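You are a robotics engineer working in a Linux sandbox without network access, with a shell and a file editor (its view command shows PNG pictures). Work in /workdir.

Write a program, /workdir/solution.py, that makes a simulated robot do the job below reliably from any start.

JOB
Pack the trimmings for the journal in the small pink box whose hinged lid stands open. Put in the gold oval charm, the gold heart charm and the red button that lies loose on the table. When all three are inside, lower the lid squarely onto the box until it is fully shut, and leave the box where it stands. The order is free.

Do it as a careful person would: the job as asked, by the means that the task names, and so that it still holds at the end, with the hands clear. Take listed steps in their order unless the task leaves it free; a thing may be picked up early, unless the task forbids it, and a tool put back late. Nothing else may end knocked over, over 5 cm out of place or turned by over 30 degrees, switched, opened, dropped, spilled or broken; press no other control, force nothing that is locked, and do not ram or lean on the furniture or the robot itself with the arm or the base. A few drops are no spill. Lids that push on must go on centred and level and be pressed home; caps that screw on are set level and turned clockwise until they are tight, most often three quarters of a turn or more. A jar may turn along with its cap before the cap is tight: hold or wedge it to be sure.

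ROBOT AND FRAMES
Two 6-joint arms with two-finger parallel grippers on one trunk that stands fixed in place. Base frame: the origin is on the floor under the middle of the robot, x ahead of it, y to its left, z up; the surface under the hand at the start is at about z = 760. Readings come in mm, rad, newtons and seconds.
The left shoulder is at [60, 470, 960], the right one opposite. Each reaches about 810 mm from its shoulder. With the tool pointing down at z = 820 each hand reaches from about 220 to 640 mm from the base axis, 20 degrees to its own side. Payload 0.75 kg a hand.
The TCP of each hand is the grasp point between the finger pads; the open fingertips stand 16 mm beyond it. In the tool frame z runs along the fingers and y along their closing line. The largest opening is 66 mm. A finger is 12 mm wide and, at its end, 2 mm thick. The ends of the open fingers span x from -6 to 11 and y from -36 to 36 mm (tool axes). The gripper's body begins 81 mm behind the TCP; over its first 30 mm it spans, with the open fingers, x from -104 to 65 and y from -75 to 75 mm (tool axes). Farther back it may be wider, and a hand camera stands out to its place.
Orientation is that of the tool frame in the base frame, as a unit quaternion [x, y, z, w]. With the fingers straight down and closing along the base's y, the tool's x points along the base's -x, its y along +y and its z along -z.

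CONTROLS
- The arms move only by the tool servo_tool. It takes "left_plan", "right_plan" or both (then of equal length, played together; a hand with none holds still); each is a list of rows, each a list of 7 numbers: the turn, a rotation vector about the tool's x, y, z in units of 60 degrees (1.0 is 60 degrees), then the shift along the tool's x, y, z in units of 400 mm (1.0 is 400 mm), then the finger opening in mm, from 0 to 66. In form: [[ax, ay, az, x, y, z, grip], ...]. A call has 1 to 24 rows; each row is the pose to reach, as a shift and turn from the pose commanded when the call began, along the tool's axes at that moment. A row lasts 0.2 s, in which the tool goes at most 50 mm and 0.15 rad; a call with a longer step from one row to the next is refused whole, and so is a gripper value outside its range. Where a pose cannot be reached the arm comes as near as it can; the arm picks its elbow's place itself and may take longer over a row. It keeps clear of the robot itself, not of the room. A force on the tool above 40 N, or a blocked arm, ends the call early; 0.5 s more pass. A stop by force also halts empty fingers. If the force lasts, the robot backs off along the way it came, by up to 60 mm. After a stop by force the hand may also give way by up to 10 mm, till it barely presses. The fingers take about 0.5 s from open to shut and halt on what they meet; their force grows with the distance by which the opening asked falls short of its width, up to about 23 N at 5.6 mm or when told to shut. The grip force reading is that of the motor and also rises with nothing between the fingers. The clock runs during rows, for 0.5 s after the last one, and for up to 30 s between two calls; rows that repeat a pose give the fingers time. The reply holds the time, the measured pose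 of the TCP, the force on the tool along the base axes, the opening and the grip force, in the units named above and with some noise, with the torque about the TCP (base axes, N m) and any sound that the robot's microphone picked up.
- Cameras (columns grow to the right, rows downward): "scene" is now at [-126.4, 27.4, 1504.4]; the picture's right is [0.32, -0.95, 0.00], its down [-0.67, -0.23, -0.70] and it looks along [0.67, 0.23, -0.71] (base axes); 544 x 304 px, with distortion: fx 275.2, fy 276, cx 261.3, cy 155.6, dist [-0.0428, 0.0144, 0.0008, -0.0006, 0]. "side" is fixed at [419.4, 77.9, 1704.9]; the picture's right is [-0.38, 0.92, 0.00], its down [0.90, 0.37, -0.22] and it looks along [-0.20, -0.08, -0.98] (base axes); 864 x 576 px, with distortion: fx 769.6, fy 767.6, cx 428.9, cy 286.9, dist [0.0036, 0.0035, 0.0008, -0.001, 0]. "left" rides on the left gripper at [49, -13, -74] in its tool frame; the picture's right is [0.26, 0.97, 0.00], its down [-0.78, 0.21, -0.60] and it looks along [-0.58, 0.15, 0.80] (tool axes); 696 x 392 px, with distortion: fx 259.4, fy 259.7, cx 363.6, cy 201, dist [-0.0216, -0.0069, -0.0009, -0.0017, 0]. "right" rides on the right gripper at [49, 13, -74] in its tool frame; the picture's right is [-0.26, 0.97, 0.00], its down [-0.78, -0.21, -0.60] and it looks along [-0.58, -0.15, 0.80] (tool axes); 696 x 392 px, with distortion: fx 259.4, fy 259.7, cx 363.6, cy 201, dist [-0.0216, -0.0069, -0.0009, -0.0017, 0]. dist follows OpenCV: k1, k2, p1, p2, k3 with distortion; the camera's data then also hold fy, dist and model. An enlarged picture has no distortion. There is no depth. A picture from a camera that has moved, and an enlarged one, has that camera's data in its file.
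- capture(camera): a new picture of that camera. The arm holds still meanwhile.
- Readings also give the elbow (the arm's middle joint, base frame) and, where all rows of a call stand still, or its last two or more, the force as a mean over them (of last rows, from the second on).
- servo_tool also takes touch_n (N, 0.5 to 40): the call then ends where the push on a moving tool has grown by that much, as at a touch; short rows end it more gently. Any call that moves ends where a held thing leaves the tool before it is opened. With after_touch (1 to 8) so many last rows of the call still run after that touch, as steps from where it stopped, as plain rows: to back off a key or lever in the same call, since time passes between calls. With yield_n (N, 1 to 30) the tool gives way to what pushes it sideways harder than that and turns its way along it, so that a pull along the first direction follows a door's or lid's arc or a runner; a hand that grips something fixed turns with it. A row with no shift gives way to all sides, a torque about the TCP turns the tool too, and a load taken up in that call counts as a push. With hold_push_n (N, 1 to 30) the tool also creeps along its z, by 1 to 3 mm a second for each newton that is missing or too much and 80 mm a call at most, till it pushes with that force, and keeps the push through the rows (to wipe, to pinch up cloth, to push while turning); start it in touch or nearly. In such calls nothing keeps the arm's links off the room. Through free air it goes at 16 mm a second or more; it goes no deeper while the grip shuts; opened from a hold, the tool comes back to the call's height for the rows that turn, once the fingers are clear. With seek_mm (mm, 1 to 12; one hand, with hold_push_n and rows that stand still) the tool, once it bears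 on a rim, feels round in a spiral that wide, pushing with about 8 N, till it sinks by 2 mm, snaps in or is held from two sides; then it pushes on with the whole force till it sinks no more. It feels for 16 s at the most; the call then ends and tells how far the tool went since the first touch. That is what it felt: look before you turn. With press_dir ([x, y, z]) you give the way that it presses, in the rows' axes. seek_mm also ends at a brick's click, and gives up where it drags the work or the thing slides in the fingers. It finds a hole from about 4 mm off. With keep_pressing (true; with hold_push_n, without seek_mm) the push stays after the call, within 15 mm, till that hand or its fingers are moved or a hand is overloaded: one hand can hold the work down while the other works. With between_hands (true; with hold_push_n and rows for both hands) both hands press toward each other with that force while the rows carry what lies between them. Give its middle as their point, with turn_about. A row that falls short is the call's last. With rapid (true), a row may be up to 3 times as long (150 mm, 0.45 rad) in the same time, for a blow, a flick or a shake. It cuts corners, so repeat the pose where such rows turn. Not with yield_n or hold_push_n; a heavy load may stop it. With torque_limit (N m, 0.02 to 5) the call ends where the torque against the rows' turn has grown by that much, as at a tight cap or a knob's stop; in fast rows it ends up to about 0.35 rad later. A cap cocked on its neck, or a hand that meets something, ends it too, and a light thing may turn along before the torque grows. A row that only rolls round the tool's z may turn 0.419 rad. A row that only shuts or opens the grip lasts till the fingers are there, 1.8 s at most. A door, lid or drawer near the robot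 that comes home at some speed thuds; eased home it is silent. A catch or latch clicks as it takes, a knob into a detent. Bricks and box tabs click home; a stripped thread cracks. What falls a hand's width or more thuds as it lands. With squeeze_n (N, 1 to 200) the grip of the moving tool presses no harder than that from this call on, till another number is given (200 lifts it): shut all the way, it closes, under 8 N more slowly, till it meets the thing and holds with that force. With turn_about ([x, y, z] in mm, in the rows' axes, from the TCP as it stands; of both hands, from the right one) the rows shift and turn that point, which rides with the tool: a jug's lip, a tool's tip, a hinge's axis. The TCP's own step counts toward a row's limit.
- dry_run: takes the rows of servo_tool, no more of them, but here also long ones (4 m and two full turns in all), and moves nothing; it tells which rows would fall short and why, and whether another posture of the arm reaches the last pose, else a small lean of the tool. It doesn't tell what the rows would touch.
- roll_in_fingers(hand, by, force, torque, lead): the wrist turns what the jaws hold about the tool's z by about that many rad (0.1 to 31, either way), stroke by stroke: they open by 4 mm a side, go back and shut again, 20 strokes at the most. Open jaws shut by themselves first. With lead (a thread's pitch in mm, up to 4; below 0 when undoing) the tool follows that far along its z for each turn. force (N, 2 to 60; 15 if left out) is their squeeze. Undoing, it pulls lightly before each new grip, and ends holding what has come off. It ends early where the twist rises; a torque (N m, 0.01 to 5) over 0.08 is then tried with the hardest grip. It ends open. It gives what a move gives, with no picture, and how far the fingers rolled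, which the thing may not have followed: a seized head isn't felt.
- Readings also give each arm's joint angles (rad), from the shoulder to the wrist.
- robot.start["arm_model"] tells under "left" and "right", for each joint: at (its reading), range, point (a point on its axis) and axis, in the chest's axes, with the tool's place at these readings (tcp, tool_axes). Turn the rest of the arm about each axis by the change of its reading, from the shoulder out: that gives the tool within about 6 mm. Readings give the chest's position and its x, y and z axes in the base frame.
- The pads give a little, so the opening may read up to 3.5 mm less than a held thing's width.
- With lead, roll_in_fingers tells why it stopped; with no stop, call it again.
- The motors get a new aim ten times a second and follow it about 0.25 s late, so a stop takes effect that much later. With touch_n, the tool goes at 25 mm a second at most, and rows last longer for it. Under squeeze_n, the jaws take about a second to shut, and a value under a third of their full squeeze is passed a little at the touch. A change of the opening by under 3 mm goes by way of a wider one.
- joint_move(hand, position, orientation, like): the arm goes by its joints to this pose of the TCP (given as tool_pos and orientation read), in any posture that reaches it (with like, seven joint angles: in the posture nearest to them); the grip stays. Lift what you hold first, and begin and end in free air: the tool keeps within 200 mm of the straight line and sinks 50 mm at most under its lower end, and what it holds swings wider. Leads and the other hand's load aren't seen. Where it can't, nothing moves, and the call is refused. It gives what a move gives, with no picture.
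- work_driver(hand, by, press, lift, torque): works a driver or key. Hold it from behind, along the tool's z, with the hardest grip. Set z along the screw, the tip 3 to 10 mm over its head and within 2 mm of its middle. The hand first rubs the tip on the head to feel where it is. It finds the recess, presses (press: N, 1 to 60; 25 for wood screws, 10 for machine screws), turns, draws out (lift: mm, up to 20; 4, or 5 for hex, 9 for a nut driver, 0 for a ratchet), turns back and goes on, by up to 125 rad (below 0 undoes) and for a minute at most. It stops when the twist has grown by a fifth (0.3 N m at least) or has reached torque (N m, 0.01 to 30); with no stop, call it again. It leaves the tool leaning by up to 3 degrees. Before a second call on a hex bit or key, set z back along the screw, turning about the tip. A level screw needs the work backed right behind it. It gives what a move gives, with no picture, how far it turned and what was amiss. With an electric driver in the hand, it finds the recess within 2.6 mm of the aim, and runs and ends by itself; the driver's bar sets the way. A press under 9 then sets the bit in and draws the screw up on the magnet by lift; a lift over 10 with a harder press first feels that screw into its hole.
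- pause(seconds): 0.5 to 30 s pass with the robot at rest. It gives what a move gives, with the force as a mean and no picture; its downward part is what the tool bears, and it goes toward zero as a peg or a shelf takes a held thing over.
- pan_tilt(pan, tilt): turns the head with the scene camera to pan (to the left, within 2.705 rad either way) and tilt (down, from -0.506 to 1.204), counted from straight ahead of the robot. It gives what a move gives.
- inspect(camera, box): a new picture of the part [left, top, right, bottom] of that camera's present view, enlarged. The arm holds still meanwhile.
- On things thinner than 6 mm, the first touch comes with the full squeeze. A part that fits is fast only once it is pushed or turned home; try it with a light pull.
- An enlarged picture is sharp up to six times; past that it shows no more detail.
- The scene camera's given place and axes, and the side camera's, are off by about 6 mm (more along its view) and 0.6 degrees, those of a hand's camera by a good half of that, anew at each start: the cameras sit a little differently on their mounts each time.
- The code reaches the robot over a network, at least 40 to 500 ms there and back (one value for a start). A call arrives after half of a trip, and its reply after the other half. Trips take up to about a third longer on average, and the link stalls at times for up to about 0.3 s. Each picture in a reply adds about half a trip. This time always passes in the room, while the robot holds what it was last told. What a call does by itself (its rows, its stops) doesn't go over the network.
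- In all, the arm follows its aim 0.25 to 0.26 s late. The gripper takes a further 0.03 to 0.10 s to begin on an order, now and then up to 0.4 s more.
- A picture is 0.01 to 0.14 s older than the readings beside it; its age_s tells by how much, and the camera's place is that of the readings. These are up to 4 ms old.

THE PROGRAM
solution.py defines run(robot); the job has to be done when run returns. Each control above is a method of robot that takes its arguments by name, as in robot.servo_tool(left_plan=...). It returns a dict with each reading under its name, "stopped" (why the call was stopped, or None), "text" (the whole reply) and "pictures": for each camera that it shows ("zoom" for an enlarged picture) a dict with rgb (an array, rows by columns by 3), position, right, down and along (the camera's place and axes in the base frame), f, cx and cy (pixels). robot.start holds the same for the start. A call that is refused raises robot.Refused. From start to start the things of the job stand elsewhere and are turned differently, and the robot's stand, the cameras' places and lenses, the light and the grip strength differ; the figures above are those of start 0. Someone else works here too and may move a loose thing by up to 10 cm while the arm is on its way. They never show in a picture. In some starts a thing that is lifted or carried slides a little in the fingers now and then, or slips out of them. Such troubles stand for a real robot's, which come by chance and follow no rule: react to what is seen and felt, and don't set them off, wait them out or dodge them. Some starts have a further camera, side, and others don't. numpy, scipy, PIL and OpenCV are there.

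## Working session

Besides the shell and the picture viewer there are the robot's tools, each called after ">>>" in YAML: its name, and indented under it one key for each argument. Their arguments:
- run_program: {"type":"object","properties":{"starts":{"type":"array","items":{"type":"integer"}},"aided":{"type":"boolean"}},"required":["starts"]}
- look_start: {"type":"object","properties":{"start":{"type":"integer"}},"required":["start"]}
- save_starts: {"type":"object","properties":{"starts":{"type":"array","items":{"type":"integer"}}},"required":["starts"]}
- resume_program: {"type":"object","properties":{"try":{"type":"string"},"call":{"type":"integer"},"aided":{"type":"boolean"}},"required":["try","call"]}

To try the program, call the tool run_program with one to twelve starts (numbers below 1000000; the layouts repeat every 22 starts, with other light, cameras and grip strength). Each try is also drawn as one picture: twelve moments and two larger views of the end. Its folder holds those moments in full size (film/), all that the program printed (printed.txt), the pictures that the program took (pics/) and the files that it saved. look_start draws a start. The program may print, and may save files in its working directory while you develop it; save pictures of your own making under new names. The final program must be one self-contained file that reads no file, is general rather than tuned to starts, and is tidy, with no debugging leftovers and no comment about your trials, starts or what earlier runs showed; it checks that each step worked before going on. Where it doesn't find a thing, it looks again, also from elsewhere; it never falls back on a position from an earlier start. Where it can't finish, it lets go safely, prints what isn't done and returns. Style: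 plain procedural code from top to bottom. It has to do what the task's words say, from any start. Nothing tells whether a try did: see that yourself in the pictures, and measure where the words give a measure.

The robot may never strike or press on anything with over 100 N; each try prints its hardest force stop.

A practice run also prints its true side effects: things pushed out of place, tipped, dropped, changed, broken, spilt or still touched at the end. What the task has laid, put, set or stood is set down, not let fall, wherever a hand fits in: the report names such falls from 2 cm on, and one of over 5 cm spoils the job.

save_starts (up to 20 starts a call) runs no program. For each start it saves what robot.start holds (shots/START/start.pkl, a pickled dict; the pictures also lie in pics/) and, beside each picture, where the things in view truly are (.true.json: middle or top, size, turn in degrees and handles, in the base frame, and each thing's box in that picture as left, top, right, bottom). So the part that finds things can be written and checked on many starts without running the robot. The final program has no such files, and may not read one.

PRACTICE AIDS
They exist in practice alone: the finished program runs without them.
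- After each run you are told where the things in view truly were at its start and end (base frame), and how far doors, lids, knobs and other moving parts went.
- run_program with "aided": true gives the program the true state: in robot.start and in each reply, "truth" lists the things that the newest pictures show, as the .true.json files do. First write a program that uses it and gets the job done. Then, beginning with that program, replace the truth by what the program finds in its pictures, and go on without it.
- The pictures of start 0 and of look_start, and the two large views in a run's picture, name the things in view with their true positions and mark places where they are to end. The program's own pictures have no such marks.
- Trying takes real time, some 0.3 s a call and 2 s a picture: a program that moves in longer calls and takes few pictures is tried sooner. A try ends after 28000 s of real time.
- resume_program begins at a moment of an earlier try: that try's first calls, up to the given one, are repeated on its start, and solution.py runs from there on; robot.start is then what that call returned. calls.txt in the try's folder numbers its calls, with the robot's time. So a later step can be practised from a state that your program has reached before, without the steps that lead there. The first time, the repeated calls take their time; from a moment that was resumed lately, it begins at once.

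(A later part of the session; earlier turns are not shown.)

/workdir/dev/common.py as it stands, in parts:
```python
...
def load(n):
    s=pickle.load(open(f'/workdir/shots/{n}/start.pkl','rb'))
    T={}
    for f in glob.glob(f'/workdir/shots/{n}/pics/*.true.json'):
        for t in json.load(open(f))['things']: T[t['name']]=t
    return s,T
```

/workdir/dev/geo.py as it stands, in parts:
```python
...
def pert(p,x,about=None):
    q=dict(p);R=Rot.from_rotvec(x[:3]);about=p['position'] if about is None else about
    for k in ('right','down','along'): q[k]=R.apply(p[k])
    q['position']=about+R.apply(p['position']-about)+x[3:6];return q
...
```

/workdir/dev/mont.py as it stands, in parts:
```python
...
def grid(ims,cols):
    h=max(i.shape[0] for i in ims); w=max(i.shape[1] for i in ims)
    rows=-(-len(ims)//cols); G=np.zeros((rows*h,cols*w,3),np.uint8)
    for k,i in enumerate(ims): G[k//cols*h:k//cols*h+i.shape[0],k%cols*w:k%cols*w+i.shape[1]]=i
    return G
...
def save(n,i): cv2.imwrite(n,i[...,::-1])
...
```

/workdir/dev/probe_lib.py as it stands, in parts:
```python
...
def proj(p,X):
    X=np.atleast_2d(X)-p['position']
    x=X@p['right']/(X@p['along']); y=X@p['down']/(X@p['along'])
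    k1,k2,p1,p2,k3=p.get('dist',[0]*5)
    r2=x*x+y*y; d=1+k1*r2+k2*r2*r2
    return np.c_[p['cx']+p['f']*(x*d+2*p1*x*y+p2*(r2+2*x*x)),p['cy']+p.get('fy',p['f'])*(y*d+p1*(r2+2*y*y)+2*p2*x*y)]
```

>>> run_program:
  starts: [12,2,5,8,13,19,29,33]
  aided: true

```text
start 12: the program ran to its end; ended at 268 s after 111 calls; force stops 0; side effects: none; picture: runs/005_start12/film.png
truly, at the start (base frame, mm): oval charm middle [337.0, 162.0, 761.0], turned -87.0 degrees; box of brass charms middle [366.0, 72.0, 778.0], turned 16.0 degrees; heart charm middle [365.0, -160.0, 761.0], turned -55.0 degrees; button middle [409.0, -134.0, 762.0], turned 34.0 degrees; lid of the box of brass charms middle [349.0, 129.0, 842.0], turned to 105.0 degrees (shut 0.0, open 105.0); square acrylic block middle [552.0, -172.0, 770.0], turned -77.0 degrees; long lettering stamp middle [552.0, -172.0, 764.0], turned 103.0 degrees; ink pad lid middle [614.0, -278.0, 766.0], turned -4.0 degrees; pink ledger card middle [616.0, 33.0, 763.0], turned -82.0 degrees; black ink pad middle [659.0, -159.0, 771.0], turned -74.0 degrees; scrap paper sheet middle [656.0, 72.0, 763.0], its own corners [[522.0, 219.0, 763.0], [565.0, -104.0, 763.0], [789.0, -74.0, 763.0], [746.0, 249.0, 763.0]], 100% lying open
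truly, at the end (base frame, mm): oval charm middle [337.0, 162.0, 761.0], turned -87.0 degrees; box of brass charms middle [366.0, 72.0, 778.0], turned 16.0 degrees; heart charm middle [365.0, -160.0, 761.0], turned -55.0 degrees; button middle [409.0, -134.0, 762.0], turned 34.0 degrees; lid of the box of brass charms middle [349.0, 129.0, 842.0], turned to 105.0 degrees (shut 0.0, open 105.0)
truly, parts that move: lid of the box of brass charms turns from 0 (shut) to 105 (open) degrees: 105 at the start, 105 to 105 on the way, 105 at the end
7.9 824.2] err [ 0.6 -2.1  4.2] [-0.19  0.09  0.18] F [4.0, -2.3, 5.3] [0.26, 0.27, -0.07] g 66.0 0.1 None []
move t 14.8 pos [601.  118.5 823. ] err [ 1.  -1.5  3. ] [-0.04 -0.23  0.1 ] F [6.6, -3.0, 4.8] [0.1, 0.39, -0.04] g 40.0 0.0 None []
move t 16.5 pos [600.5 118.6 822.2] err [ 0.5 -1.4  2.2] [ 0.06 -0.03 -0.02] F [-11.7, 8.6, 3.0] [-0.24, -0.25, 0.01] g 20.0 0.1 None []
move t 18.3 pos [600.1 117.7 822. ] err [ 0.1 -2.3  2. ] [-0.25  0.24  0.15] F [-3.2, 1.7, 4.6] [0.2, 0.22, -0.03] g 0.0 21.1 None []
move t 20.3 pos [597.8 120.2 902.2] err [ -2.2   0.2 -27.8] [ 1.4   2.08 -0.16] F [-1.0, 0.0, -7.2] [-0.12, -0.18, -0.02] g 66.0 0.1 None []
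move t 112.5 pos [603.1 -28.9 830.5] err [ 3.1  1.1 10.5] [ 0.1  -0.15  0.07] F [1.1, 3.0, 5.4] [-0.29, 0.26, 0.07] g 66.0 0.2 None []
move t 113.6 pos [603.  -28.9 829. ] err [3.  1.1 9. ] [ 0.26 -0.25  0.13] F [3.1, 3.0, 5.2] [-0.31, 0.27, 0.01] g 66.0 0.0 None []
move t 115.4 pos [602.8 -29.1 827.2] err [2.8 0.9 7.2] [ 0.33 -0.33  0.01] F [5.2, 4.2, 3.6] [-0.32, 0.3, 0.03] g 40.0 0.1 None []
move t 117.1 pos [602.2 -30.  825.2] err [2.2 0.  5.2] [ 0.18 -0.23 -0.05] F [6.3, 5.9, 2.9] [-0.29, 0.28, 0.0] g 20.0 0.0 None []
move t 118.9 pos [602.  -30.1 824.6] err [ 2.  -0.1  4.6] [ 0.14 -0.13 -0.03] F [-7.5, -5.0, 2.6] [0.07, 0.01, -0.04] g 0.0 21.2 None []
move t 120.9 pos [596.9 -31.8 901. ] err [ -3.1  -1.8 -29. ] [-1.2   2.22  0.07] F [0.7, -0.2, -8.9] [0.28, -0.19, -0.06] g 66.0 0.1 None []
[1.03768562 0.26039643 1.85228884 1.35792851 0.75339662 0.78936402]
move t 243.2 pos [200.4  27.3 984. ] err [ 0.4 -2.7  4. ] [ 0.29 -0.65 -0.13] F [-2.8, -7.9, 2.8] [-0.04, 0.09, 0.38] g 66.0 0.1 None []
move t 245.0 pos [199.9  27.  983.2] err [-0.1 -3.   3.2] [-0.01 -0.75 -0.03] F [-5.4, -11.2, 1.0] [0.08, 0.26, 0.29] g 20.0 0.1 None []
[ 1.03768562  0.26039643  1.85228884  1.35792851  0.75339662 -0.78143231]
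move t 254.5 pos [200.1  28.8 983.1] err [ 0.1 -1.2  3.1] [ 0.16 -0.71 -0.01] F [2.4, 3.6, 2.5] [-0.08, -0.07, 0.1] g 65.6 0.0 None []
move t 256.3 pos [200.   28.2 982.2] err [-0.  -1.8  2.2] [-0.3  -0.65  0.01] F [-2.8, -2.6, -1.7] [0.07, -0.04, -0.2] g 20.4 0.0 None []
[ 1.03768562  0.26039643  1.85228884  1.35792851  0.75339662 -2.35222863]
move t 265.5 pos [200.5  28.6 982.1] err [ 0.5 -1.4  2.1] [-0.24 -0.64 -0.05] F [-0.2, -0.3, 0.5] [-0.1, -0.11, 0.05] g 66.0 0.1 None []
move t 267.4 pos [200.3  28.9 982.9] err [ 0.3 -1.1  2.9] [ 0.02 -0.79  0.06] F [0.2, 2.3, 2.0] [-0.08, -0.16, -0.05] g 19.6 0.0 None []

start 2: the program ran to its end; ended at 220 s after 94 calls; force stops 0; side effects: none; picture: runs/005_start2/film.png
truly, at the start (base frame, mm): oval charm middle [451.0, 205.0, 761.0], turned 107.0 degrees; box of brass charms middle [375.0, -36.0, 778.0], turned -87.0 degrees; heart charm middle [455.0, -118.0, 761.0], turned -70.0 degrees; button middle [291.0, -9.0, 762.0], turned -30.0 degrees; lid of the box of brass charms middle [435.0, -33.0, 842.0], turned to 105.0 degrees (shut 0.0, open 105.0); square acrylic block middle [552.0, -172.0, 770.0], turned -77.0 degrees; long lettering stamp middle [552.0, -172.0, 764.0], turned 103.0 degrees; ink pad lid middle [614.0, -278.0, 766.0], turned -4.0 degrees; black ink pad middle [659.0, -159.0, 771.0], turned -74.0 degrees; pink ledger card middle [616.0, 33.0, 763.0], turned -82.0 degrees; small monogram stamp middle [728.0, -199.0, 764.0], turned -106.0 degrees; scrap paper sheet middle [656.0, 72.0, 763.0], its own corners [[522.0, 219.0, 763.0], [565.0, -104.0, 763.0], [789.0, -74.0, 763.0], [746.0, 249.0, 763.0]], 100% lying open; grey pear stamp middle [740.0, -245.0, 765.0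], turned -90.0 degrees; postcard lettering stamp middle [771.0, -147.0, 764.0], turned -165.0 degrees
truly, at the end (base frame, mm): oval charm middle [451.0, 205.0, 761.0], turned 107.0 degrees; box of brass charms middle [375.0, -36.0, 778.0], turned -87.0 degrees; heart charm middle [455.0, -118.0, 761.0], turned -70.0 degrees; button middle [291.0, -9.0, 762.0], turned -30.0 degrees; lid of the box of brass charms middle [435.0, -33.0, 842.0], turned to 105.0 degrees (shut 0.0, open 105.0); white tag middle [540.0, -610.0, 760.0], turned -96.0 degrees; ink pad lid middle [614.0, -278.0, 766.0], turned -4.0 degrees; square acrylic block middle [552.0, -172.0, 770.0], turned -77.0 degrees; long lettering stamp middle [552.0, -172.0, 764.0], turned 103.0 degrees
truly, parts that move: lid of the box of brass charms turns from 0 (shut) to 105 (open) degrees: 105 at the start, 105 to 105 on the way, 105 at the end
move t 2.2 pos [ 301.5  395.8 1017.8] err [ 1.5 -4.2 -2.2] [-0.46  0.92 -0.22] F [13.2, -4.7, 4.9] [0.14, 0.34, 0.0] g 66.0 0.1 None []
move t 4.2 pos [ 304.1 -396.5 1017.4] err [ 4.1  3.5 -2.6] [ 0.46 -0.11  0.23] F [10.7, 4.0, 2.8] [0.06, -0.32, -0.01] g 66.0 0.0 None []
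move t 11.3 pos [600.1 117.6 829. ] err [ 0.1 -2.4  9. ] [-0.69 -0.1  -0.13] F [6.0, -3.7, 6.1] [0.25, 0.24, -0.06] g 66.0 0.1 None []
move t 12.1 pos [599.9 117.8 828.1] err [-0.1 -2.2  8.1] [-0.69 -0.1  -0.13] F [5.4, -5.0, 5.9] [0.28, 0.31, -0.02] g 66.0 0.2 None []
move t 13.1 pos [599.8 117.5 827.3] err [-0.2 -2.5  7.3] [-0.8  -0.08 -0.19] F [5.5, -4.1, 5.6] [0.25, 0.33, -0.06] g 40.0 0.1 None []
move t 14.0 pos [599.  119.3 822.7] err [-1.  -0.7  2.7] [-0.25  0.33 -0.23] F [-11.0, 6.9, 1.9] [-0.2, -0.1, 0.01] g 20.0 0.0 None []
move t 15.1 pos [599.  119.4 822.6] err [-1.  -0.6  2.6] [-0.25  0.33 -0.23] F [-9.8, 6.5, 2.4] [-0.08, -0.08, 0.06] g 0.0 26.0 None []
move t 16.3 pos [597.7 121.1 901.8] err [ -2.3   1.1 -28.2] [ 0.95  2.52 -0.15] F [-2.7, 0.6, -8.3] [-0.21, -0.2, 0.02] g 66.0 0.0 None []
move t 100.4 pos [603.  -29.6 829. ] err [3.  0.4 9. ] [ 0.22 -0.26  0.23] F [2.8, 3.6, 5.0] [-0.21, 0.2, 0.04] g 66.0 0.0 None []
move t 101.1 pos [603.1 -29.7 827.9] err [3.1 0.3 7.9] [ 0.22 -0.26  0.23] F [1.0, 0.4, 5.2] [-0.26, 0.25, 0.05] g 66.0 0.2 None []
move t 102.2 pos [603.  -29.8 827.4] err [3.  0.2 7.4] [ 0.18 -0.16  0.24] F [-1.9, -2.3, 4.9] [0.06, 0.0, 0.01] g 40.0 0.1 None []
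move t 103.3 pos [602.9 -29.5 825.1] err [2.9 0.5 5.1] [ 0.32 -0.11  0.18] F [6.1, 4.4, 3.7] [-0.21, 0.24, 0.03] g 20.0 0.2 None []
move t 104.4 pos [602.5 -29.7 824.2] err [2.5 0.3 4.2] [ 0.17 -0.01  0.12] F [-2.4, -2.1, 3.4] [0.23, -0.21, -0.07] g 0.0 26.3 None []
move t 105.6 pos [599.  -32.6 898.8] err [ -1.   -2.6 -31.2] [-1.42  1.98  0.21] F [0.6, -1.2, -7.2] [0.18, -0.14, 0.0] g 66.0 0.0 None []

start 5: the program ran to its end; ended at 200 s after 91 calls; force stops 0; side effects: none; picture: runs/005_start5/film.png
truly, at the start (base frame, mm): oval charm middle [504.0, 145.0, 761.0], turned 30.0 degrees; box of brass charms middle [398.0, 5.0, 778.0], turned 85.0 degrees; heart charm middle [472.0, -143.0, 761.0], turned -163.0 degrees; button middle [435.0, -168.0, 762.0], turned 111.0 degrees; lid of the box of brass charms middle [338.0, 10.0, 842.0], turned to 105.0 degrees (shut 0.0, open 105.0); square acrylic block middle [602.0, -222.0, 770.0], turned -77.0 degrees; long lettering stamp middle [602.0, -222.0, 764.0], turned 103.0 degrees; pink ledger card middle [665.0, -17.0, 763.0], turned -82.0 degrees; scrap paper sheet middle [706.0, 22.0, 763.0], its own corners [[572.0, 169.0, 763.0], [615.0, -154.0, 763.0], [839.0, -124.0, 763.0], [796.0, 199.0, 763.0]], 100% lying open; ink pad lid middle [664.0, -328.0, 766.0], turned -4.0 degrees
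truly, at the end (base frame, mm): oval charm middle [504.0, 145.0, 761.0], turned 30.0 degrees; box of brass charms middle [398.0, 5.0, 778.0], turned 85.0 degrees; heart charm middle [472.0, -143.0, 761.0], turned -163.0 degrees; button middle [435.0, -168.0, 762.0], turned 111.0 degrees; lid of the box of brass charms middle [338.0, 10.0, 842.0], turned to 105.0 degrees (shut 0.0, open 105.0); square acrylic block middle [602.0, -222.0, 770.0], turned -77.0 degrees; long lettering stamp middle [602.0, -222.0, 764.0], turned 103.0 degrees; ink pad lid middle [664.0, -328.0, 766.0], turned -4.0 degrees
truly, parts that move: lid of the box of brass charms turns from 0 (shut) to 105 (open) degrees: 105 at the start, 105 to 105 on the way, 105 at the end
move t 2.2 pos [ 301.8  397.4 1017.7] err [ 1.8 -2.6 -2.3] [-0.69  0.   -0.23] F [12.3, -4.7, 2.1] [-0.07, -0.42, 0.02] g 65.9 0.1 None []
move t 3.8 pos [ 299.3 -398.4 1020. ] err [-0.7  1.6  0. ] [ 0.46  0.69 -0.  ] F [10.3, 2.9, 4.1] [0.02, 0.35, -0.05] g 65.9 0.0 None []
move t 11.2 pos [600.9 121.2 830.1] err [ 0.9  1.2 10.1] [-0.42 -0.35 -0.09] F [3.8, -2.4, 5.5] [0.25, 0.27, 0.0] g 65.9 0.1 None []
move t 12.0 pos [600.8 121.3 827.9] err [0.8 1.3 7.9] [-0.42 -0.35 -0.09] F [4.4, -3.7, 5.0] [0.29, 0.34, -0.08] g 65.9 0.1 None []
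move t 13.2 pos [600.6 121.2 827.4] err [0.6 1.2 7.4] [-0.59 -0.16 -0.15] F [1.5, -1.0, 3.9] [0.08, 0.02, 0.0] g 40.0 0.1 None []
move t 14.4 pos [601.  122.  827.2] err [1.  2.  7.2] [-0.29 -0.4  -0.17] F [2.5, -0.7, 4.8] [0.16, 0.42, -0.04] g 20.0 0.2 None []
move t 15.7 pos [600.6 121.5 826.8] err [0.6 1.5 6.8] [-0.46 -0.21 -0.23] F [-6.0, 2.5, 2.7] [-0.06, -0.25, 0.05] g 0.0 16.5 None []
move t 17.1 pos [596.8 124.2 901.8] err [ -3.2   4.2 -28.2] [0.8  2.36 0.22] F [0.2, 0.3, -7.9] [-0.25, -0.24, -0.01] g 65.9 0.0 None []
move t 104.9 pos [601.  -32.2 825.6] err [ 1.  -2.2  5.6] [ 0.08 -0.23 -0.46] F [3.9, 3.2, 4.2] [-0.27, 0.2, 0.05] g 65.9 0.1 None []
move t 105.7 pos [601.  -32.2 824.7] err [ 1.  -2.2  4.7] [ 0.22 -0.18 -0.52] F [3.4, 3.3, 4.8] [-0.28, 0.26, 0.02] g 65.9 0.0 None []
move t 107.3 pos [599.4 -31.3 822.3] err [-0.6 -1.3  2.3] [ 0.09  0.12 -0.14] F [-8.0, -5.9, 3.8] [-0.09, 0.0, -0.02] g 40.0 0.0 None []
move t 108.5 pos [599.6 -31.6 822. ] err [-0.4 -1.6  2. ] [-0.03 -0.09  0.04] F [-7.9, -6.5, 3.9] [0.08, 0.04, 0.02] g 20.0 0.1 None []
move t 109.8 pos [599.3 -31.2 821.8] err [-0.7 -1.2  1.8] [ 0.15  0.14 -0.  ] F [-7.6, -5.8, 3.0] [0.0, -0.16, -0.01] g 0.0 16.3 None []
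move t 111.2 pos [597.2 -31.5 899.3] err [ -2.8  -1.5 -30.7] [-1.6   2.03  0.29] F [0.3, 0.5, -8.1] [0.21, -0.14, -0.05] g 65.7 0.0 None []

start 8: the program ran to its end; ended at 234 s after 94 calls; force stops 0; side effects: none; picture: runs/005_start8/film.png
truly, at the start (base frame, mm): oval charm middle [340.0, 182.0, 761.0], turned 103.0 degrees; box of brass charms middle [398.0, 84.0, 778.0], turned -115.0 degrees; heart charm middle [354.0, -161.0, 761.0], turned 41.0 degrees; button middle [380.0, -25.0, 762.0], turned 65.0 degrees; lid of the box of brass charms middle [452.0, 59.0, 842.0], turned to 105.0 degrees (shut 0.0, open 105.0); square acrylic block middle [552.0, -171.0, 770.0], turned -77.0 degrees; long lettering stamp middle [552.0, -171.0, 764.0], turned 103.0 degrees; pink ledger card middle [615.0, 33.0, 763.0], turned -82.0 degrees; black ink pad middle [659.0, -159.0, 771.0], turned -74.0 degrees; ink pad lid middle [614.0, -278.0, 766.0], turned -4.0 degrees; scrap paper sheet middle [655.0, 72.0, 763.0], its own corners [[522.0, 219.0, 763.0], [565.0, -104.0, 763.0], [789.0, -74.0, 763.0], [746.0, 249.0, 763.0]], 100% lying open
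truly, at the end (base frame, mm): oval charm middle [340.0, 182.0, 761.0], turned 103.0 degrees; box of brass charms middle [398.0, 84.0, 778.0], turned -115.0 degrees; heart charm middle [354.0, -161.0, 761.0], turned 41.0 degrees; button middle [380.0, -25.0, 762.0], turned 65.0 degrees; lid of the box of brass charms middle [452.0, 59.0, 842.0], turned to 105.0 degrees (shut 0.0, open 105.0); white tag middle [540.0, -610.0, 760.0], turned -96.0 degrees; ink pad lid middle [614.0, -278.0, 766.0], turned -4.0 degrees; square acrylic block middle [552.0, -171.0, 770.0], turned -77.0 degrees; long lettering stamp middle [552.0, -171.0, 764.0], turned 103.0 degrees
truly, parts that move: lid of the box of brass charms turns from 0 (shut) to 105 (open) degrees: 105 at the start, 105 to 105 on the way, 105 at the end
move t 1.7 pos [ 301.6  397.5 1019.6] err [ 1.6 -2.5 -0.4] [-0.    0.46 -0.11] F [11.9, -4.6, 5.9] [0.19, 0.36, 0.01] g 66.0 0.1 None []
move t 4.3 pos [ 300.7 -399.5 1020.4] err [0.7 0.5 0.4] [0.8  0.57 0.22] F [11.6, 3.4, 5.3] [-0.17, 0.31, -0.05] g 66.0 0.1 None []
move t 12.5 pos [601.1 118.1 827.3] err [ 1.1 -1.9  7.3] [-0.02 -0.24 -0.  ] F [5.3, -3.3, 4.8] [0.27, 0.27, -0.03] g 66.0 0.1 None []
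move t 13.5 pos [601.1 118.3 825.8] err [ 1.1 -1.7  5.8] [-0.02 -0.24 -0.  ] F [4.3, -4.0, 5.6] [0.29, 0.34, -0.01] g 66.0 0.0 None []
move t 15.3 pos [600.6 117.7 824.6] err [ 0.6 -2.3  4.6] [-0.08 -0.09 -0.03] F [-5.8, 1.8, 3.5] [-0.06, -0.2, -0.01] g 40.0 0.1 None []
move t 17.0 pos [600.5 117.9 823.5] err [ 0.5 -2.1  3.5] [-0.12 -0.2  -0.02] F [7.1, -5.1, 5.7] [0.29, 0.37, -0.06] g 20.0 0.1 None []
move t 18.7 pos [599.5 118.7 819.9] err [-0.5 -1.3 -0.1] [-0.19 -0.05 -0.06] F [-6.2, 3.0, 2.5] [0.07, 0.07, 0.01] g 0.0 24.2 None []
move t 20.8 pos [597.  119.7 902.6] err [ -3.   -0.3 -27.4] [ 1.28  2.25 -0.43] F [-4.7, 2.1, -7.8] [-0.26, -0.21, 0.0] g 66.0 0.1 None []
move t 111.7 pos [601.  -29.9 828.6] err [1.  0.1 8.6] [0.54 0.13 0.03] F [5.2, 4.9, 5.6] [-0.26, 0.27, 0.02] g 66.0 0.1 None []
move t 112.8 pos [601.  -30.  827.1] err [1.  0.  7.1] [ 0.47  0.15 -0.14] F [1.4, 0.4, 4.7] [-0.3, 0.31, 0.07] g 66.0 0.0 None []
move t 114.8 pos [600.2 -30.7 824.5] err [ 0.2 -0.7  4.5] [ 0.28 -0.08 -0.1 ] F [-7.4, -7.6, 1.6] [0.28, -0.3, -0.05] g 40.0 0.1 None []
move t 116.6 pos [599.9 -30.5 824.2] err [-0.1 -0.5  4.2] [ 0.37  0.11 -0.18] F [-8.9, -8.1, 3.7] [0.01, -0.09, 0.01] g 20.0 0.1 None []
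move t 118.3 pos [599.7 -30.2 824. ] err [-0.3 -0.2  4. ] [ 0.37  0.11 -0.18] F [-9.4, -8.3, 2.8] [0.07, -0.2, 0.01] g 0.0 24.2 None []
move t 120.3 pos [597.8 -31.4 902.9] err [ -2.2  -1.4 -27.1] [-1.28  1.96 -0.14] F [-2.0, -1.8, -8.5] [0.26, -0.2, 0.01] g 66.0 0.1 None []

start 13: the program ran to its end; ended at 236 s after 93 calls; force stops 0; side effects: none; picture: runs/005_start13/film.png
truly, at the start (base frame, mm): oval charm middle [478.0, 232.0, 761.0], turned -25.0 degrees; box of brass charms middle [363.0, -2.0, 778.0], turned 154.0 degrees; heart charm middle [396.0, -184.0, 761.0], turned 44.0 degrees; button middle [462.0, -160.0, 762.0], turned 133.0 degrees; lid of the box of brass charms middle [336.0, -55.0, 842.0], turned to 105.0 degrees (shut 0.0, open 105.0); square acrylic block middle [552.0, -171.0, 770.0], turned -77.0 degrees; long lettering stamp middle [552.0, -171.0, 764.0], turned 103.0 degrees; pink ledger card middle [615.0, 33.0, 763.0], turned -82.0 degrees; scrap paper sheet middle [655.0, 72.0, 763.0], its own corners [[522.0, 219.0, 763.0], [565.0, -104.0, 763.0], [789.0, -74.0, 763.0], [746.0, 249.0, 763.0]], 100% lying open; ink pad lid middle [614.0, -278.0, 766.0], turned -4.0 degrees; black ink pad middle [659.0, -159.0, 771.0], turned -74.0 degrees
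truly, at the end (base frame, mm): oval charm middle [478.0, 232.0, 761.0], turned -25.0 degrees; box of brass charms middle [363.0, -2.0, 778.0], turned 154.0 degrees; heart charm middle [396.0, -184.0, 761.0], turned 44.0 degrees; button middle [462.0, -160.0, 762.0], turned 133.0 degrees; lid of the box of brass charms middle [336.0, -55.0, 842.0], turned to 105.0 degrees (shut 0.0, open 105.0); white tag middle [540.0, -610.0, 760.0], turned -96.0 degrees; ink pad lid middle [614.0, -278.0, 766.0], turned -4.0 degrees; square acrylic block middle [552.0, -171.0, 770.0], turned -77.0 degrees; long lettering stamp middle [552.0, -171.0, 764.0], turned 103.0 degrees
truly, parts that move: lid of the box of brass charms turns from 0 (shut) to 105 (open) degrees: 105 at the start, 105 to 105 on the way, 105 at the end
move t 2.3 pos [ 302.4  397.1 1017. ] err [ 2.4 -2.9 -3. ] [-0.57  0.23 -0.11] F [11.8, -4.0, 2.7] [-0.04, -0.35, 0.02] g 66.0 0.1 None []
move t 4.7 pos [ 301.7 -399.3 1017.8] err [ 1.7  0.7 -2.2] [0.34 0.57 0.11] F [10.8, 2.4, 5.1] [-0.15, 0.27, 0.01] g 66.0 0.1 None []
move t 12.8 pos [601.1 116.8 825.9] err [ 1.1 -3.2  5.9] [-0.25  0.09 -0.09] F [4.7, -3.3, 4.5] [0.2, 0.2, -0.02] g 66.0 0.1 None []
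move t 13.8 pos [601.3 116.8 825.1] err [ 1.3 -3.2  5.1] [-0.32 -0.    0.03] F [4.7, -2.8, 4.8] [0.24, 0.26, -0.07] g 66.0 0.0 None []
move t 15.7 pos [601.4 117.  823.4] err [ 1.4 -3.   3.4] [-0.46 -0.07  0.01] F [6.8, -4.2, 5.1] [0.28, 0.29, -0.03] g 40.0 0.0 None []
move t 17.4 pos [601.  117.4 822.2] err [ 1.  -2.6  2.2] [-0.29 -0.01 -0.08] F [-9.0, 5.3, 2.3] [-0.16, -0.24, 0.03] g 20.1 0.1 None []
move t 19.2 pos [600.1 118.2 819.6] err [ 0.1 -1.8 -0.4] [-0.25  0.09 -0.09] F [-3.2, 0.9, 2.9] [0.15, 0.03, -0.04] g 0.0 26.1 None []
move t 21.2 pos [596.1 119.8 903.1] err [ -3.9  -0.2 -26.9] [ 0.67  2.36 -0.32] F [-1.5, 0.9, -8.2] [-0.22, -0.18, -0.02] g 65.5 0.0 None []
move t 120.2 pos [602.7 -28.3 828.3] err [2.7 1.7 8.3] [ 0.38 -0.04 -0.06] F [3.6, 2.9, 4.4] [-0.21, 0.17, 0.03] g 66.0 0.1 None []
move t 121.4 pos [602.  -28.  827.3] err [2.  2.  7.3] [ 0.38 -0.04 -0.06] F [2.7, 1.8, 3.9] [-0.26, 0.17, 0.07] g 66.0 0.0 None []
move t 123.2 pos [602.  -27.8 826.5] err [2.  2.2 6.5] [ 0.18 -0.23 -0.05] F [4.9, 2.3, 3.6] [-0.13, 0.3, 0.04] g 40.0 0.1 None []
move t 125.0 pos [601.  -27.6 824.6] err [1.  2.4 4.6] [ 0.42 -0.14 -0.07] F [-5.3, -2.7, 3.0] [0.02, -0.04, -0.01] g 20.1 0.0 None []
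move t 126.8 pos [601.5 -28.  824.2] err [1.5 2.  4.2] [ 0.08 -0.27 -0.09] F [-6.2, -4.8, 3.6] [0.11, -0.05, -0.05] g 0.0 25.5 None []
move t 128.9 pos [596.7 -30.3 903.2] err [ -3.3  -0.3 -26.8] [-1.24  1.93  0.14] F [-0.4, -0.3, -6.8] [0.21, -0.11, 0.0] g 66.0 0.0 None []

start 19: the program ran to its end; ended at 205 s after 92 calls; force stops 0; side effects: none; picture: runs/005_start19/film.png
truly, at the start (base frame, mm): oval charm middle [354.0, 122.0, 761.0], turned -99.0 degrees; box of brass charms middle [383.0, -11.0, 778.0], turned -22.0 degrees; heart charm middle [424.0, -218.0, 761.0], turned 17.0 degrees; button middle [436.0, -111.0, 762.0], turned 113.0 degrees; lid of the box of brass charms middle [405.0, 44.0, 842.0], turned to 105.0 degrees (shut 0.0, open 105.0); square acrylic block middle [552.0, -271.0, 770.0], turned -77.0 degrees; long lettering stamp middle [552.0, -271.0, 764.0], turned 103.0 degrees; pink ledger card middle [615.0, -67.0, 763.0], turned -82.0 degrees; scrap paper sheet middle [655.0, -28.0, 763.0], its own corners [[522.0, 119.0, 763.0], [565.0, -204.0, 763.0], [789.0, -174.0, 763.0], [746.0, 149.0, 763.0]], 100% lying open; black ink pad middle [659.0, -259.0, 771.0], turned -74.0 degrees
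truly, at the end (base frame, mm): oval charm middle [354.0, 122.0, 761.0], turned -99.0 degrees; box of brass charms middle [383.0, -11.0, 778.0], turned -22.0 degrees; heart charm middle [424.0, -218.0, 761.0], turned 17.0 degrees; button middle [436.0, -111.0, 762.0], turned 113.0 degrees; lid of the box of brass charms middle [405.0, 44.0, 842.0], turned to 105.0 degrees (shut 0.0, open 105.0); square acrylic block middle [552.0, -271.0, 770.0], turned -77.0 degrees; long lettering stamp middle [552.0, -271.0, 764.0], turned 103.0 degrees; ink pad lid middle [614.0, -378.0, 766.0], turned -4.0 degrees
truly, parts that move: lid of the box of brass charms turns from 0 (shut) to 105 (open) degrees: 105 at the start, 105 to 105 on the way, 105 at the end
move t 2.2 pos [ 302.2  398.1 1017.7] err [ 2.2 -1.9 -2.3] [-0.69  0.12 -0.11] F [10.6, -2.7, 1.5] [-0.03, -0.43, 0.01] g 65.9 0.1 None []
move t 4.2 pos [ 302.2 -396.9 1019.1] err [ 2.2  3.1 -0.9] [0.23 0.57 0.11] F [12.7, 4.1, 4.8] [-0.09, 0.19, -0.01] g 65.9 0.1 None []
move t 11.4 pos [601.  118.9 829.6] err [ 1.  -1.1  9.6] [-0.52 -0.16  0.12] F [3.6, -2.5, 5.2] [0.25, 0.25, -0.06] g 65.9 0.1 None []
move t 12.2 pos [601.  118.5 828.6] err [ 1.  -1.5  8.6] [-0.52 -0.16  0.12] F [1.8, -2.3, 5.7] [0.32, 0.32, -0.01] g 65.9 0.1 None []
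move t 13.3 pos [600.1 119.  825.3] err [ 0.1 -1.   5.3] [-0.65 -0.11  0.21] F [5.4, -3.2, 4.1] [0.34, 0.36, -0.04] g 40.0 0.2 None []
move t 14.7 pos [600.1 119.2 825. ] err [ 0.1 -0.8  5. ] [-0.42 -0.2   0.15] F [-8.2, 5.4, 2.9] [-0.08, -0.02, 0.05] g 20.0 0.1 None []
move t 16.2 pos [600.  119.2 824.6] err [ 0.  -0.8  4.6] [-0.46 -0.07  0.01] F [-0.2, 0.8, 4.6] [0.25, 0.2, -0.07] g 0.0 26.0 None []
move t 17.6 pos [598.8 119.6 905.4] err [ -1.2  -0.4 -24.6] [ 0.78  2.08 -0.15] F [1.5, -0.4, -7.6] [-0.24, -0.21, -0.04] g 65.9 0.2 None []
move t 104.0 pos [602.7 -29.2 826.5] err [2.7 0.8 6.5] [ 0.42 -0.14 -0.07] F [4.4, 3.6, 4.7] [-0.27, 0.18, 0.03] g 65.9 0.0 None []
move t 104.8 pos [602.6 -28.9 826. ] err [2.6 1.1 6. ] [ 0.57 -0.24 -0.01] F [3.7, 3.4, 5.1] [-0.27, 0.22, 0.03] g 65.9 0.1 None []
move t 105.9 pos [602.3 -28.7 824.5] err [2.3 1.3 4.5] [ 0.22 -0.22 -0.15] F [-3.7, -3.6, 3.7] [0.06, 0.03, 0.0] g 40.0 0.0 None []
move t 107.1 pos [602.  -28.6 824.1] err [2.  1.4 4.1] [ 0.22 -0.22 -0.15] F [-4.4, -4.3, 4.4] [0.13, -0.09, -0.03] g 20.0 0.0 None []
move t 108.2 pos [602.  -28.3 824.1] err [2.  1.7 4.1] [ 0.4  -0.27 -0.22] F [2.6, 2.1, 4.0] [-0.25, 0.26, 0.01] g 0.0 25.6 None []
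move t 109.5 pos [597.2 -30.  896.7] err [ -2.8   0.  -33.3] [-1.41  2.26  0.24] F [-0.8, -0.2, -7.6] [0.19, -0.09, -0.01] g 65.9 0.0 None []

start 29: the program ran to its end; ended at 213 s after 93 calls; force stops 0; side effects: none; picture: runs/005_start29/film.png
truly, at the start (base frame, mm): oval charm middle [471.0, 14.0, 761.0], turned -103.0 degrees; box of brass charms middle [349.0, 73.0, 778.0], turned -23.0 degrees; heart charm middle [436.0, -87.0, 761.0], turned 38.0 degrees; button middle [384.0, -136.0, 762.0], turned 1.0 degrees; lid of the box of brass charms middle [372.0, 128.0, 842.0], turned to 105.0 degrees (shut 0.0, open 105.0); scrap paper sheet middle [655.0, 22.0, 763.0], its own corners [[522.0, 169.0, 763.0], [565.0, -154.0, 763.0], [789.0, -124.0, 763.0], [746.0, 199.0, 763.0]], 100% lying open; pink ledger card middle [615.0, -17.0, 763.0], turned -82.0 degrees; No 7 number stamp middle [741.0, 278.0, 769.0], turned -80.0 degrees; 11 Janvier 1896 date stamp middle [744.0, 234.0, 769.0], turned -80.0 degrees; Fevrier month stamp middle [767.0, 228.0, 769.0], turned -80.0 degrees; square acrylic block middle [552.0, -221.0, 770.0], turned -77.0 degrees
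truly, at the end (base frame, mm): oval charm middle [471.0, 14.0, 761.0], turned -103.0 degrees; box of brass charms middle [349.0, 73.0, 778.0], turned -23.0 degrees; heart charm middle [436.0, -87.0, 761.0], turned 38.0 degrees; button middle [384.0, -136.0, 762.0], turned 1.0 degrees; lid of the box of brass charms middle [372.0, 128.0, 842.0], turned to 105.0 degrees (shut 0.0, open 105.0); square acrylic block middle [552.0, -221.0, 770.0], turned -77.0 degrees; long lettering stamp middle [552.0, -221.0, 764.0], turned 103.0 degrees; ink pad lid middle [614.0, -328.0, 766.0], turned -4.0 degrees; white tag middle [540.0, -660.0, 760.0], turned -96.0 degrees
truly, parts that move: lid of the box of brass charms turns from 0 (shut) to 105 (open) degrees: 105 at the start, 105 to 105 on the way, 105 at the end
move t 1.6 pos [ 305.   393.8 1019. ] err [ 5.  -6.2 -1. ] [-0.34  0.11  0.  ] F [11.8, -3.8, 3.0] [-0.01, -0.16, 0.02] g 66.0 0.1 None []
move t 3.9 pos [ 298.1 -395.9 1017.2] err [-1.9  4.1 -2.8] [0.57 0.92 0.11] F [10.1, 3.7, 4.6] [0.04, 0.32, -0.02] g 66.0 0.0 None []
move t 11.2 pos [601.9 119.2 829.2] err [ 1.9 -0.8  9.2] [-0.12 -0.44  0.12] F [3.0, -2.2, 5.1] [0.19, 0.21, -0.02] g 66.0 0.2 None []
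move t 12.0 pos [602.  118.9 828.3] err [ 2.  -1.1  8.3] [-0.12 -0.44  0.12] F [3.3, -3.5, 4.8] [0.2, 0.25, -0.05] g 66.0 0.1 None []
move t 13.3 pos [602.  119.4 827.7] err [ 2.  -0.6  7.7] [-0.12 -0.44  0.12] F [-1.5, 0.6, 4.8] [0.24, 0.26, -0.03] g 40.0 0.2 None []
move t 14.5 pos [601.8 119.5 827.2] err [ 1.8 -0.5  7.2] [-0.08 -0.33  0.11] F [-2.1, 0.6, 4.7] [0.11, 0.07, -0.03] g 20.0 0.0 None []
move t 15.8 pos [601.7 119.6 826.9] err [ 1.7 -0.4  6.9] [-0.16 -0.3  -0.02] F [-2.6, 0.8, 4.6] [0.13, 0.09, -0.03] g 0.0 25.3 None []
move t 17.2 pos [598.2 121.7 902.6] err [ -1.8   1.7 -27.4] [ 1.56  2.17 -0.11] F [0.8, 0.2, -8.1] [-0.17, -0.14, -0.01] g 66.0 0.1 None []
move t 102.0 pos [603.6 -28.7 825.7] err [3.6 1.3 5.7] [-0.04  0.39 -0.43] F [-1.8, -1.2, 4.0] [-0.23, 0.19, 0.01] g 66.0 0.1 None []
move t 102.9 pos [603.3 -28.3 824.9] err [3.3 1.7 4.9] [-0.04  0.39 -0.43] F [-3.1, -2.9, 4.2] [-0.3, 0.19, 0.06] g 66.0 0.0 None []
move t 104.1 pos [603.5 -26.9 825.3] err [3.5 3.1 5.3] [0.4  0.08 0.1 ] F [6.2, 2.9, 4.2] [-0.16, 0.33, 0.04] g 40.0 0.0 None []
move t 105.4 pos [603.3 -26.8 824.6] err [3.3 3.2 4.6] [ 0.39  0.23 -0.03] F [0.2, 0.8, 3.3] [0.03, -0.19, 0.02] g 20.0 0.1 None []
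move t 106.7 pos [603.  -26.9 824. ] err [3.  3.1 4. ] [0.35 0.22 0.07] F [6.3, 3.9, 5.1] [-0.16, 0.3, -0.01] g 0.0 26.2 None []
move t 108.1 pos [597.2 -29.7 898.9] err [ -2.8   0.3 -31.1] [-1.21  2.45  0.24] F [-2.1, -0.2, -7.5] [0.21, -0.13, 0.01] g 65.9 0.2 None []

start 33: the program ran to its end; ended at 228 s after 97 calls; force stops 0; side effects: none; picture: runs/005_start33/film.png
truly, at the start (base frame, mm): oval charm middle [505.0, 191.0, 761.0], turned -93.0 degrees; box of brass charms middle [345.0, -72.0, 778.0], turned 77.0 degrees; heart charm middle [468.0, -128.0, 761.0], turned -155.0 degrees; button middle [457.0, -170.0, 762.0], turned -127.0 degrees; lid of the box of brass charms middle [287.0, -59.0, 842.0], turned to 105.0 degrees (shut 0.0, open 105.0); manila tag middle [535.0, 705.0, 760.0], turned -82.0 degrees; square acrylic block middle [552.0, -272.0, 770.0], turned -77.0 degrees; long lettering stamp middle [552.0, -272.0, 764.0], turned 103.0 degrees; pink ledger card middle [615.0, -67.0, 763.0], turned -82.0 degrees; black ink pad middle [659.0, -259.0, 771.0], turned -74.0 degrees; ink pad lid middle [614.0, -378.0, 766.0], turned -4.0 degrees; embosser lever middle [760.0, 695.0, 883.0], turned to 50.0 degrees (shut 50.0, open -4.0); scrap paper sheet middle [655.0, -28.0, 763.0], its own corners [[522.0, 119.0, 763.0], [565.0, -204.0, 763.0], [789.0, -174.0, 763.0], [746.0, 149.0, 763.0]], 100% lying open
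truly, at the end (base frame, mm): oval charm middle [505.0, 191.0, 761.0], turned -93.0 degrees; box of brass charms middle [345.0, -72.0, 778.0], turned 77.0 degrees; heart charm middle [468.0, -128.0, 761.0], turned -155.0 degrees; button middle [457.0, -170.0, 762.0], turned -127.0 degrees; lid of the box of brass charms middle [287.0, -59.0, 842.0], turned to 105.0 degrees (shut 0.0, open 105.0); square acrylic block middle [552.0, -272.0, 770.0], turned -77.0 degrees; long lettering stamp middle [552.0, -272.0, 764.0], turned 103.0 degrees; ink pad lid middle [614.0, -378.0, 766.0], turned -4.0 degrees
truly, parts that move: lid of the box of brass charms turns from 0 (shut) to 105 (open) degrees: 105 at the start, 105 to 105 on the way, 105 at the end; embosser lever turns from 50 (shut) to -4 (open) degrees: 50 at the start, 50 to 50 on the way, 50 at the end
move t 2.2 pos [ 301.   400.8 1016.4] err [ 1.   0.8 -3.6] [1.15 0.57 0.09] F [13.2, -2.4, 4.3] [0.17, 0.26, -0.05] g 65.9 0.1 None []
move t 4.0 pos [ 303.6 -398.7 1019.2] err [ 3.6  1.3 -0.8] [0.23 0.69 0.11] F [11.4, 3.8, 4.7] [0.01, 0.31, -0.01] g 65.9 0.0 None []
move t 11.1 pos [602.5 123.4 822.3] err [2.5 3.4 2.3] [ 1.13 -0.32 -0.24] F [2.9, -4.0, 5.4] [0.23, 0.18, -0.06] g 65.9 0.1 None []
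move t 11.8 pos [602.8 123.7 820.3] err [2.8 3.7 0.3] [ 1.11 -0.31 -0.13] F [-0.7, -1.4, 4.9] [0.22, 0.23, -0.02] g 65.9 0.0 None []
move t 12.9 pos [602.4 124.  818.5] err [ 2.4  4.  -1.5] [ 1.15 -0.21 -0.14] F [-7.2, 3.9, 3.9] [0.02, -0.05, -0.01] g 40.1 0.0 None []
move t 13.9 pos [602.5 123.5 818.5] err [ 2.5  3.5 -1.5] [ 0.76 -0.05 -0.34] F [5.6, -4.7, 3.9] [0.24, 0.26, 0.0] g 19.9 0.0 None []
move t 15.1 pos [603.2 124.2 817.9] err [ 3.2  4.2 -2.1] [ 0.93 -0.33  0.1 ] F [4.2, -2.0, 3.8] [0.05, 0.19, -0.03] g 0.0 26.0 None []
move t 16.4 pos [598.4 126.7 895.9] err [ -1.6   6.7 -34.1] [ 2.43  2.43 -0.22] F [-0.4, 0.7, -8.0] [-0.18, -0.13, -0.05] g 65.9 0.1 None []
move t 107.2 pos [602.3 -28.7 826.4] err [2.3 1.3 6.4] [ 0.1  -0.15  0.07] F [4.2, 3.0, 4.7] [-0.24, 0.17, 0.03] g 65.9 0.0 None []
move t 108.0 pos [602.6 -28.4 825.6] err [2.6 1.6 5.6] [ 0.3  -0.35  0.11] F [5.2, 2.8, 5.2] [-0.26, 0.23, 0.04] g 65.9 0.0 None []
move t 109.0 pos [602.2 -28.7 825.1] err [2.2 1.3 5.1] [ 0.24 -0.21  0.09] F [1.0, 1.1, 4.1] [-0.14, 0.07, 0.05] g 40.1 0.0 None []
move t 110.1 pos [602.  -28.7 824.6] err [2.  1.3 4.6] [ 0.32 -0.11  0.18] F [0.3, 1.1, 3.1] [-0.11, -0.06, 0.04] g 19.9 0.0 None []
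move t 111.1 pos [601.9 -28.6 823. ] err [1.9 1.4 3. ] [ 0.3  -0.23  0.03] F [5.7, 3.3, 3.8] [-0.15, 0.38, 0.01] g 0.0 25.5 None []
move t 112.4 pos [598.1 -29.1 900.6] err [ -1.9   0.9 -29.4] [-1.53  2.17  0.34] F [0.1, 0.1, -7.1] [0.22, -0.13, 0.01] g 65.9 0.1 None []
```

```bash
cd /workdir; cat > dev/v1.py <<'E'
from geo import *
L=pickle.load(open('/workdir/runs/005_start12/log.pkl','rb'))
ims=[]
for t,r,c in L:
    if 'right_tool_pos' in r: p=np.array(r['right_tool_pos']);R=Rot.from_quat(r['right_orientation'])
    if t=='body':
        z=r['pictures']['zoom'];im=(255*(z['rgb']/255.)**.55).astype(np.uint8)
        q=proj(z,p+R.apply([[0,0,0],[30,0,0],[0,30,0],[0,0,16]])).astype(int)
        for k,col in enumerate([(255,0,0),(0,255,0),(0,0,255)]): cv2.line(im,q[0],q[k+1],col)
        ims.append(im)
ims=ims[::2]+ims[1::2]
F=[r['pictures'] for t,r,c in L if t=='fing']
ims+=[cv2.resize((255*(list(f.values())[0]['rgb']/255.)**.55).astype(np.uint8),(544,307)) for f in (F[0],F[1],F[3])]
save('/workdir/dev/m.png',grid(ims,3))
E
cd dev; python3 v1.py
```

```text
(no output)
```

View /workdir/dev/m.png

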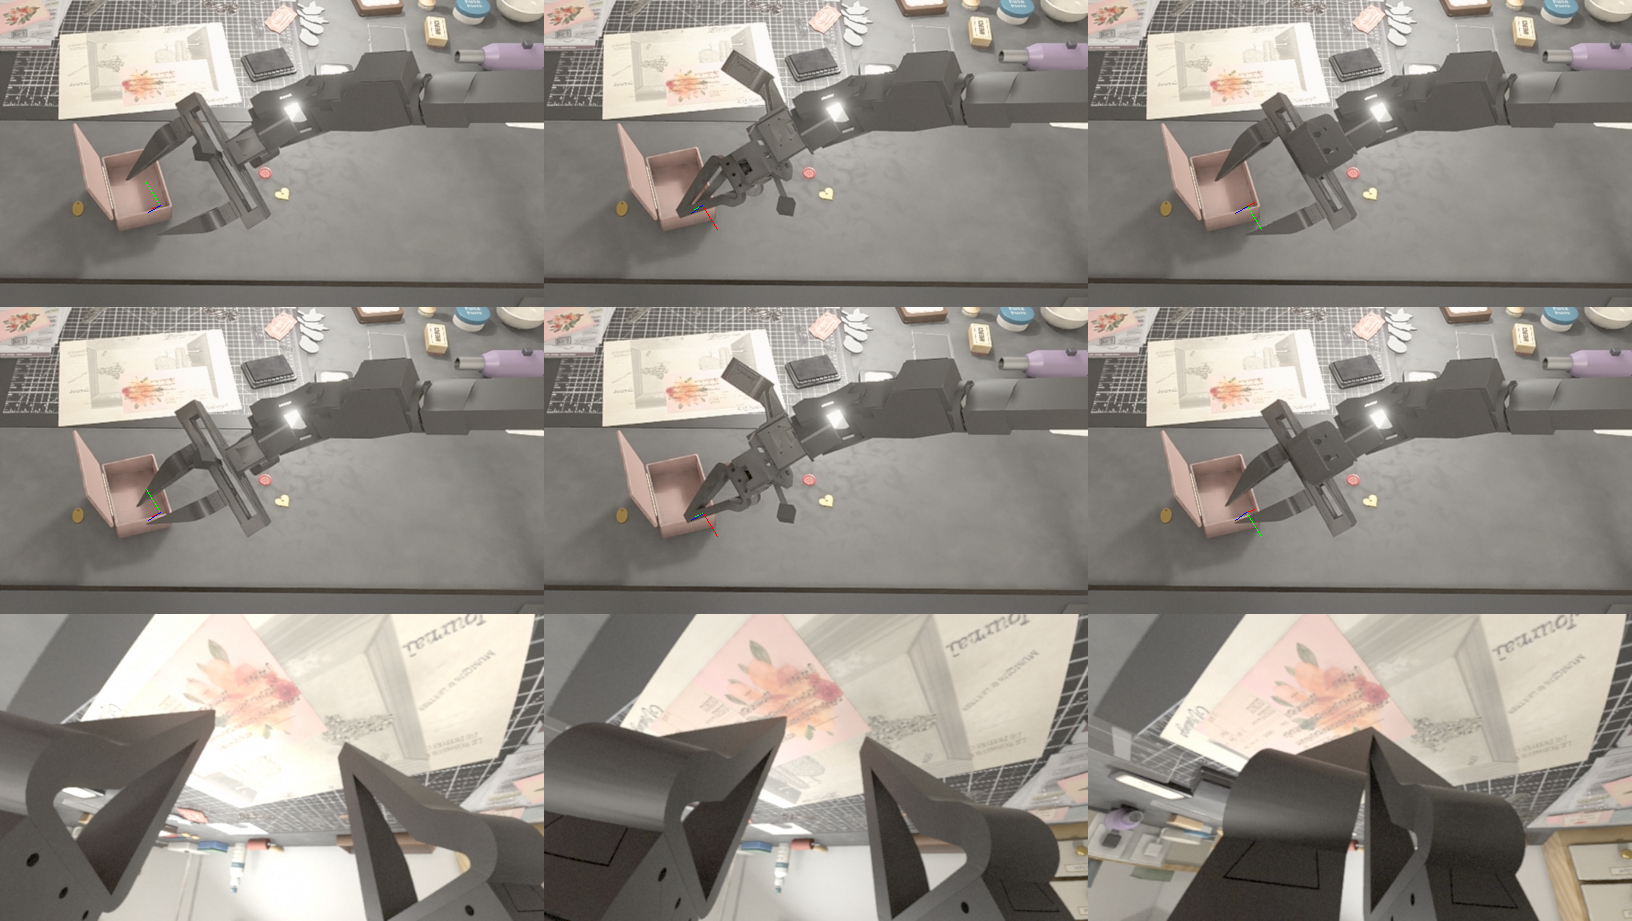

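```bash
cd /workdir/dev; cat > v2.py <<'E'
from geo import *
L=pickle.load(open('/workdir/runs/005_start12/log.pkl','rb'))
ims=[];k=0
for t,r,c in L:
    if 'right_tool_pos' in r: p=np.array(r['right_tool_pos']);R=Rot.from_quat(r['right_orientation'])
    if t=='body':
        z=r['pictures']['zoom'];im=(255*(z['rgb']/255.)**.55).astype(np.uint8)
        print(R.inv().apply(z['position']-p).round())
        if k in (0,3,5):
            sc=2.5
            A,Z=np.meshgrid(np.arange(-125,125,1/sc),np.arange(-220,30,1/sc))
            P=np.c_[A.ravel(),0*A.ravel(),Z.ravel()] if k==3 else np.c_[0*A.ravel(),A.ravel(),Z.ravel()]
            q=proj(z,p+R.apply(P)).astype(np.float32).reshape(*A.shape,2)
            o=cv2.remap(im,q[...,0],q[...,1],cv2.INTER_CUBIC);o2=o.copy()
            for a in range(-120,121,20): cv2.line(o2,(int((a+125)*sc),0),(int((a+125)*sc),700),(0,255,255));cv2.putText(o,str(a),(int((a+125)*sc),620),0,.35,(0,0,160))
            for a in range(-220,21,20): cv2.line(o2,(0,int((a+220)*sc)),(700,int((a+220)*sc)),(0,255,255));cv2.putText(o,str(a),(0,int((a+220)*sc)),0,.35,(0,0,160))
            ims.append(cv2.addWeighted(o,.75,o2,.25,0))
        k+=1
save('/workdir/dev/m.png',grid(ims,3))
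E
python3 v2.py
```

```text
[ 579.  -27. -181.]
[ 579.  -27. -184.]
[  27.  579. -184.]
[  29.  579. -186.]
[-579.   30. -186.]
[-579.   27. -185.]
```

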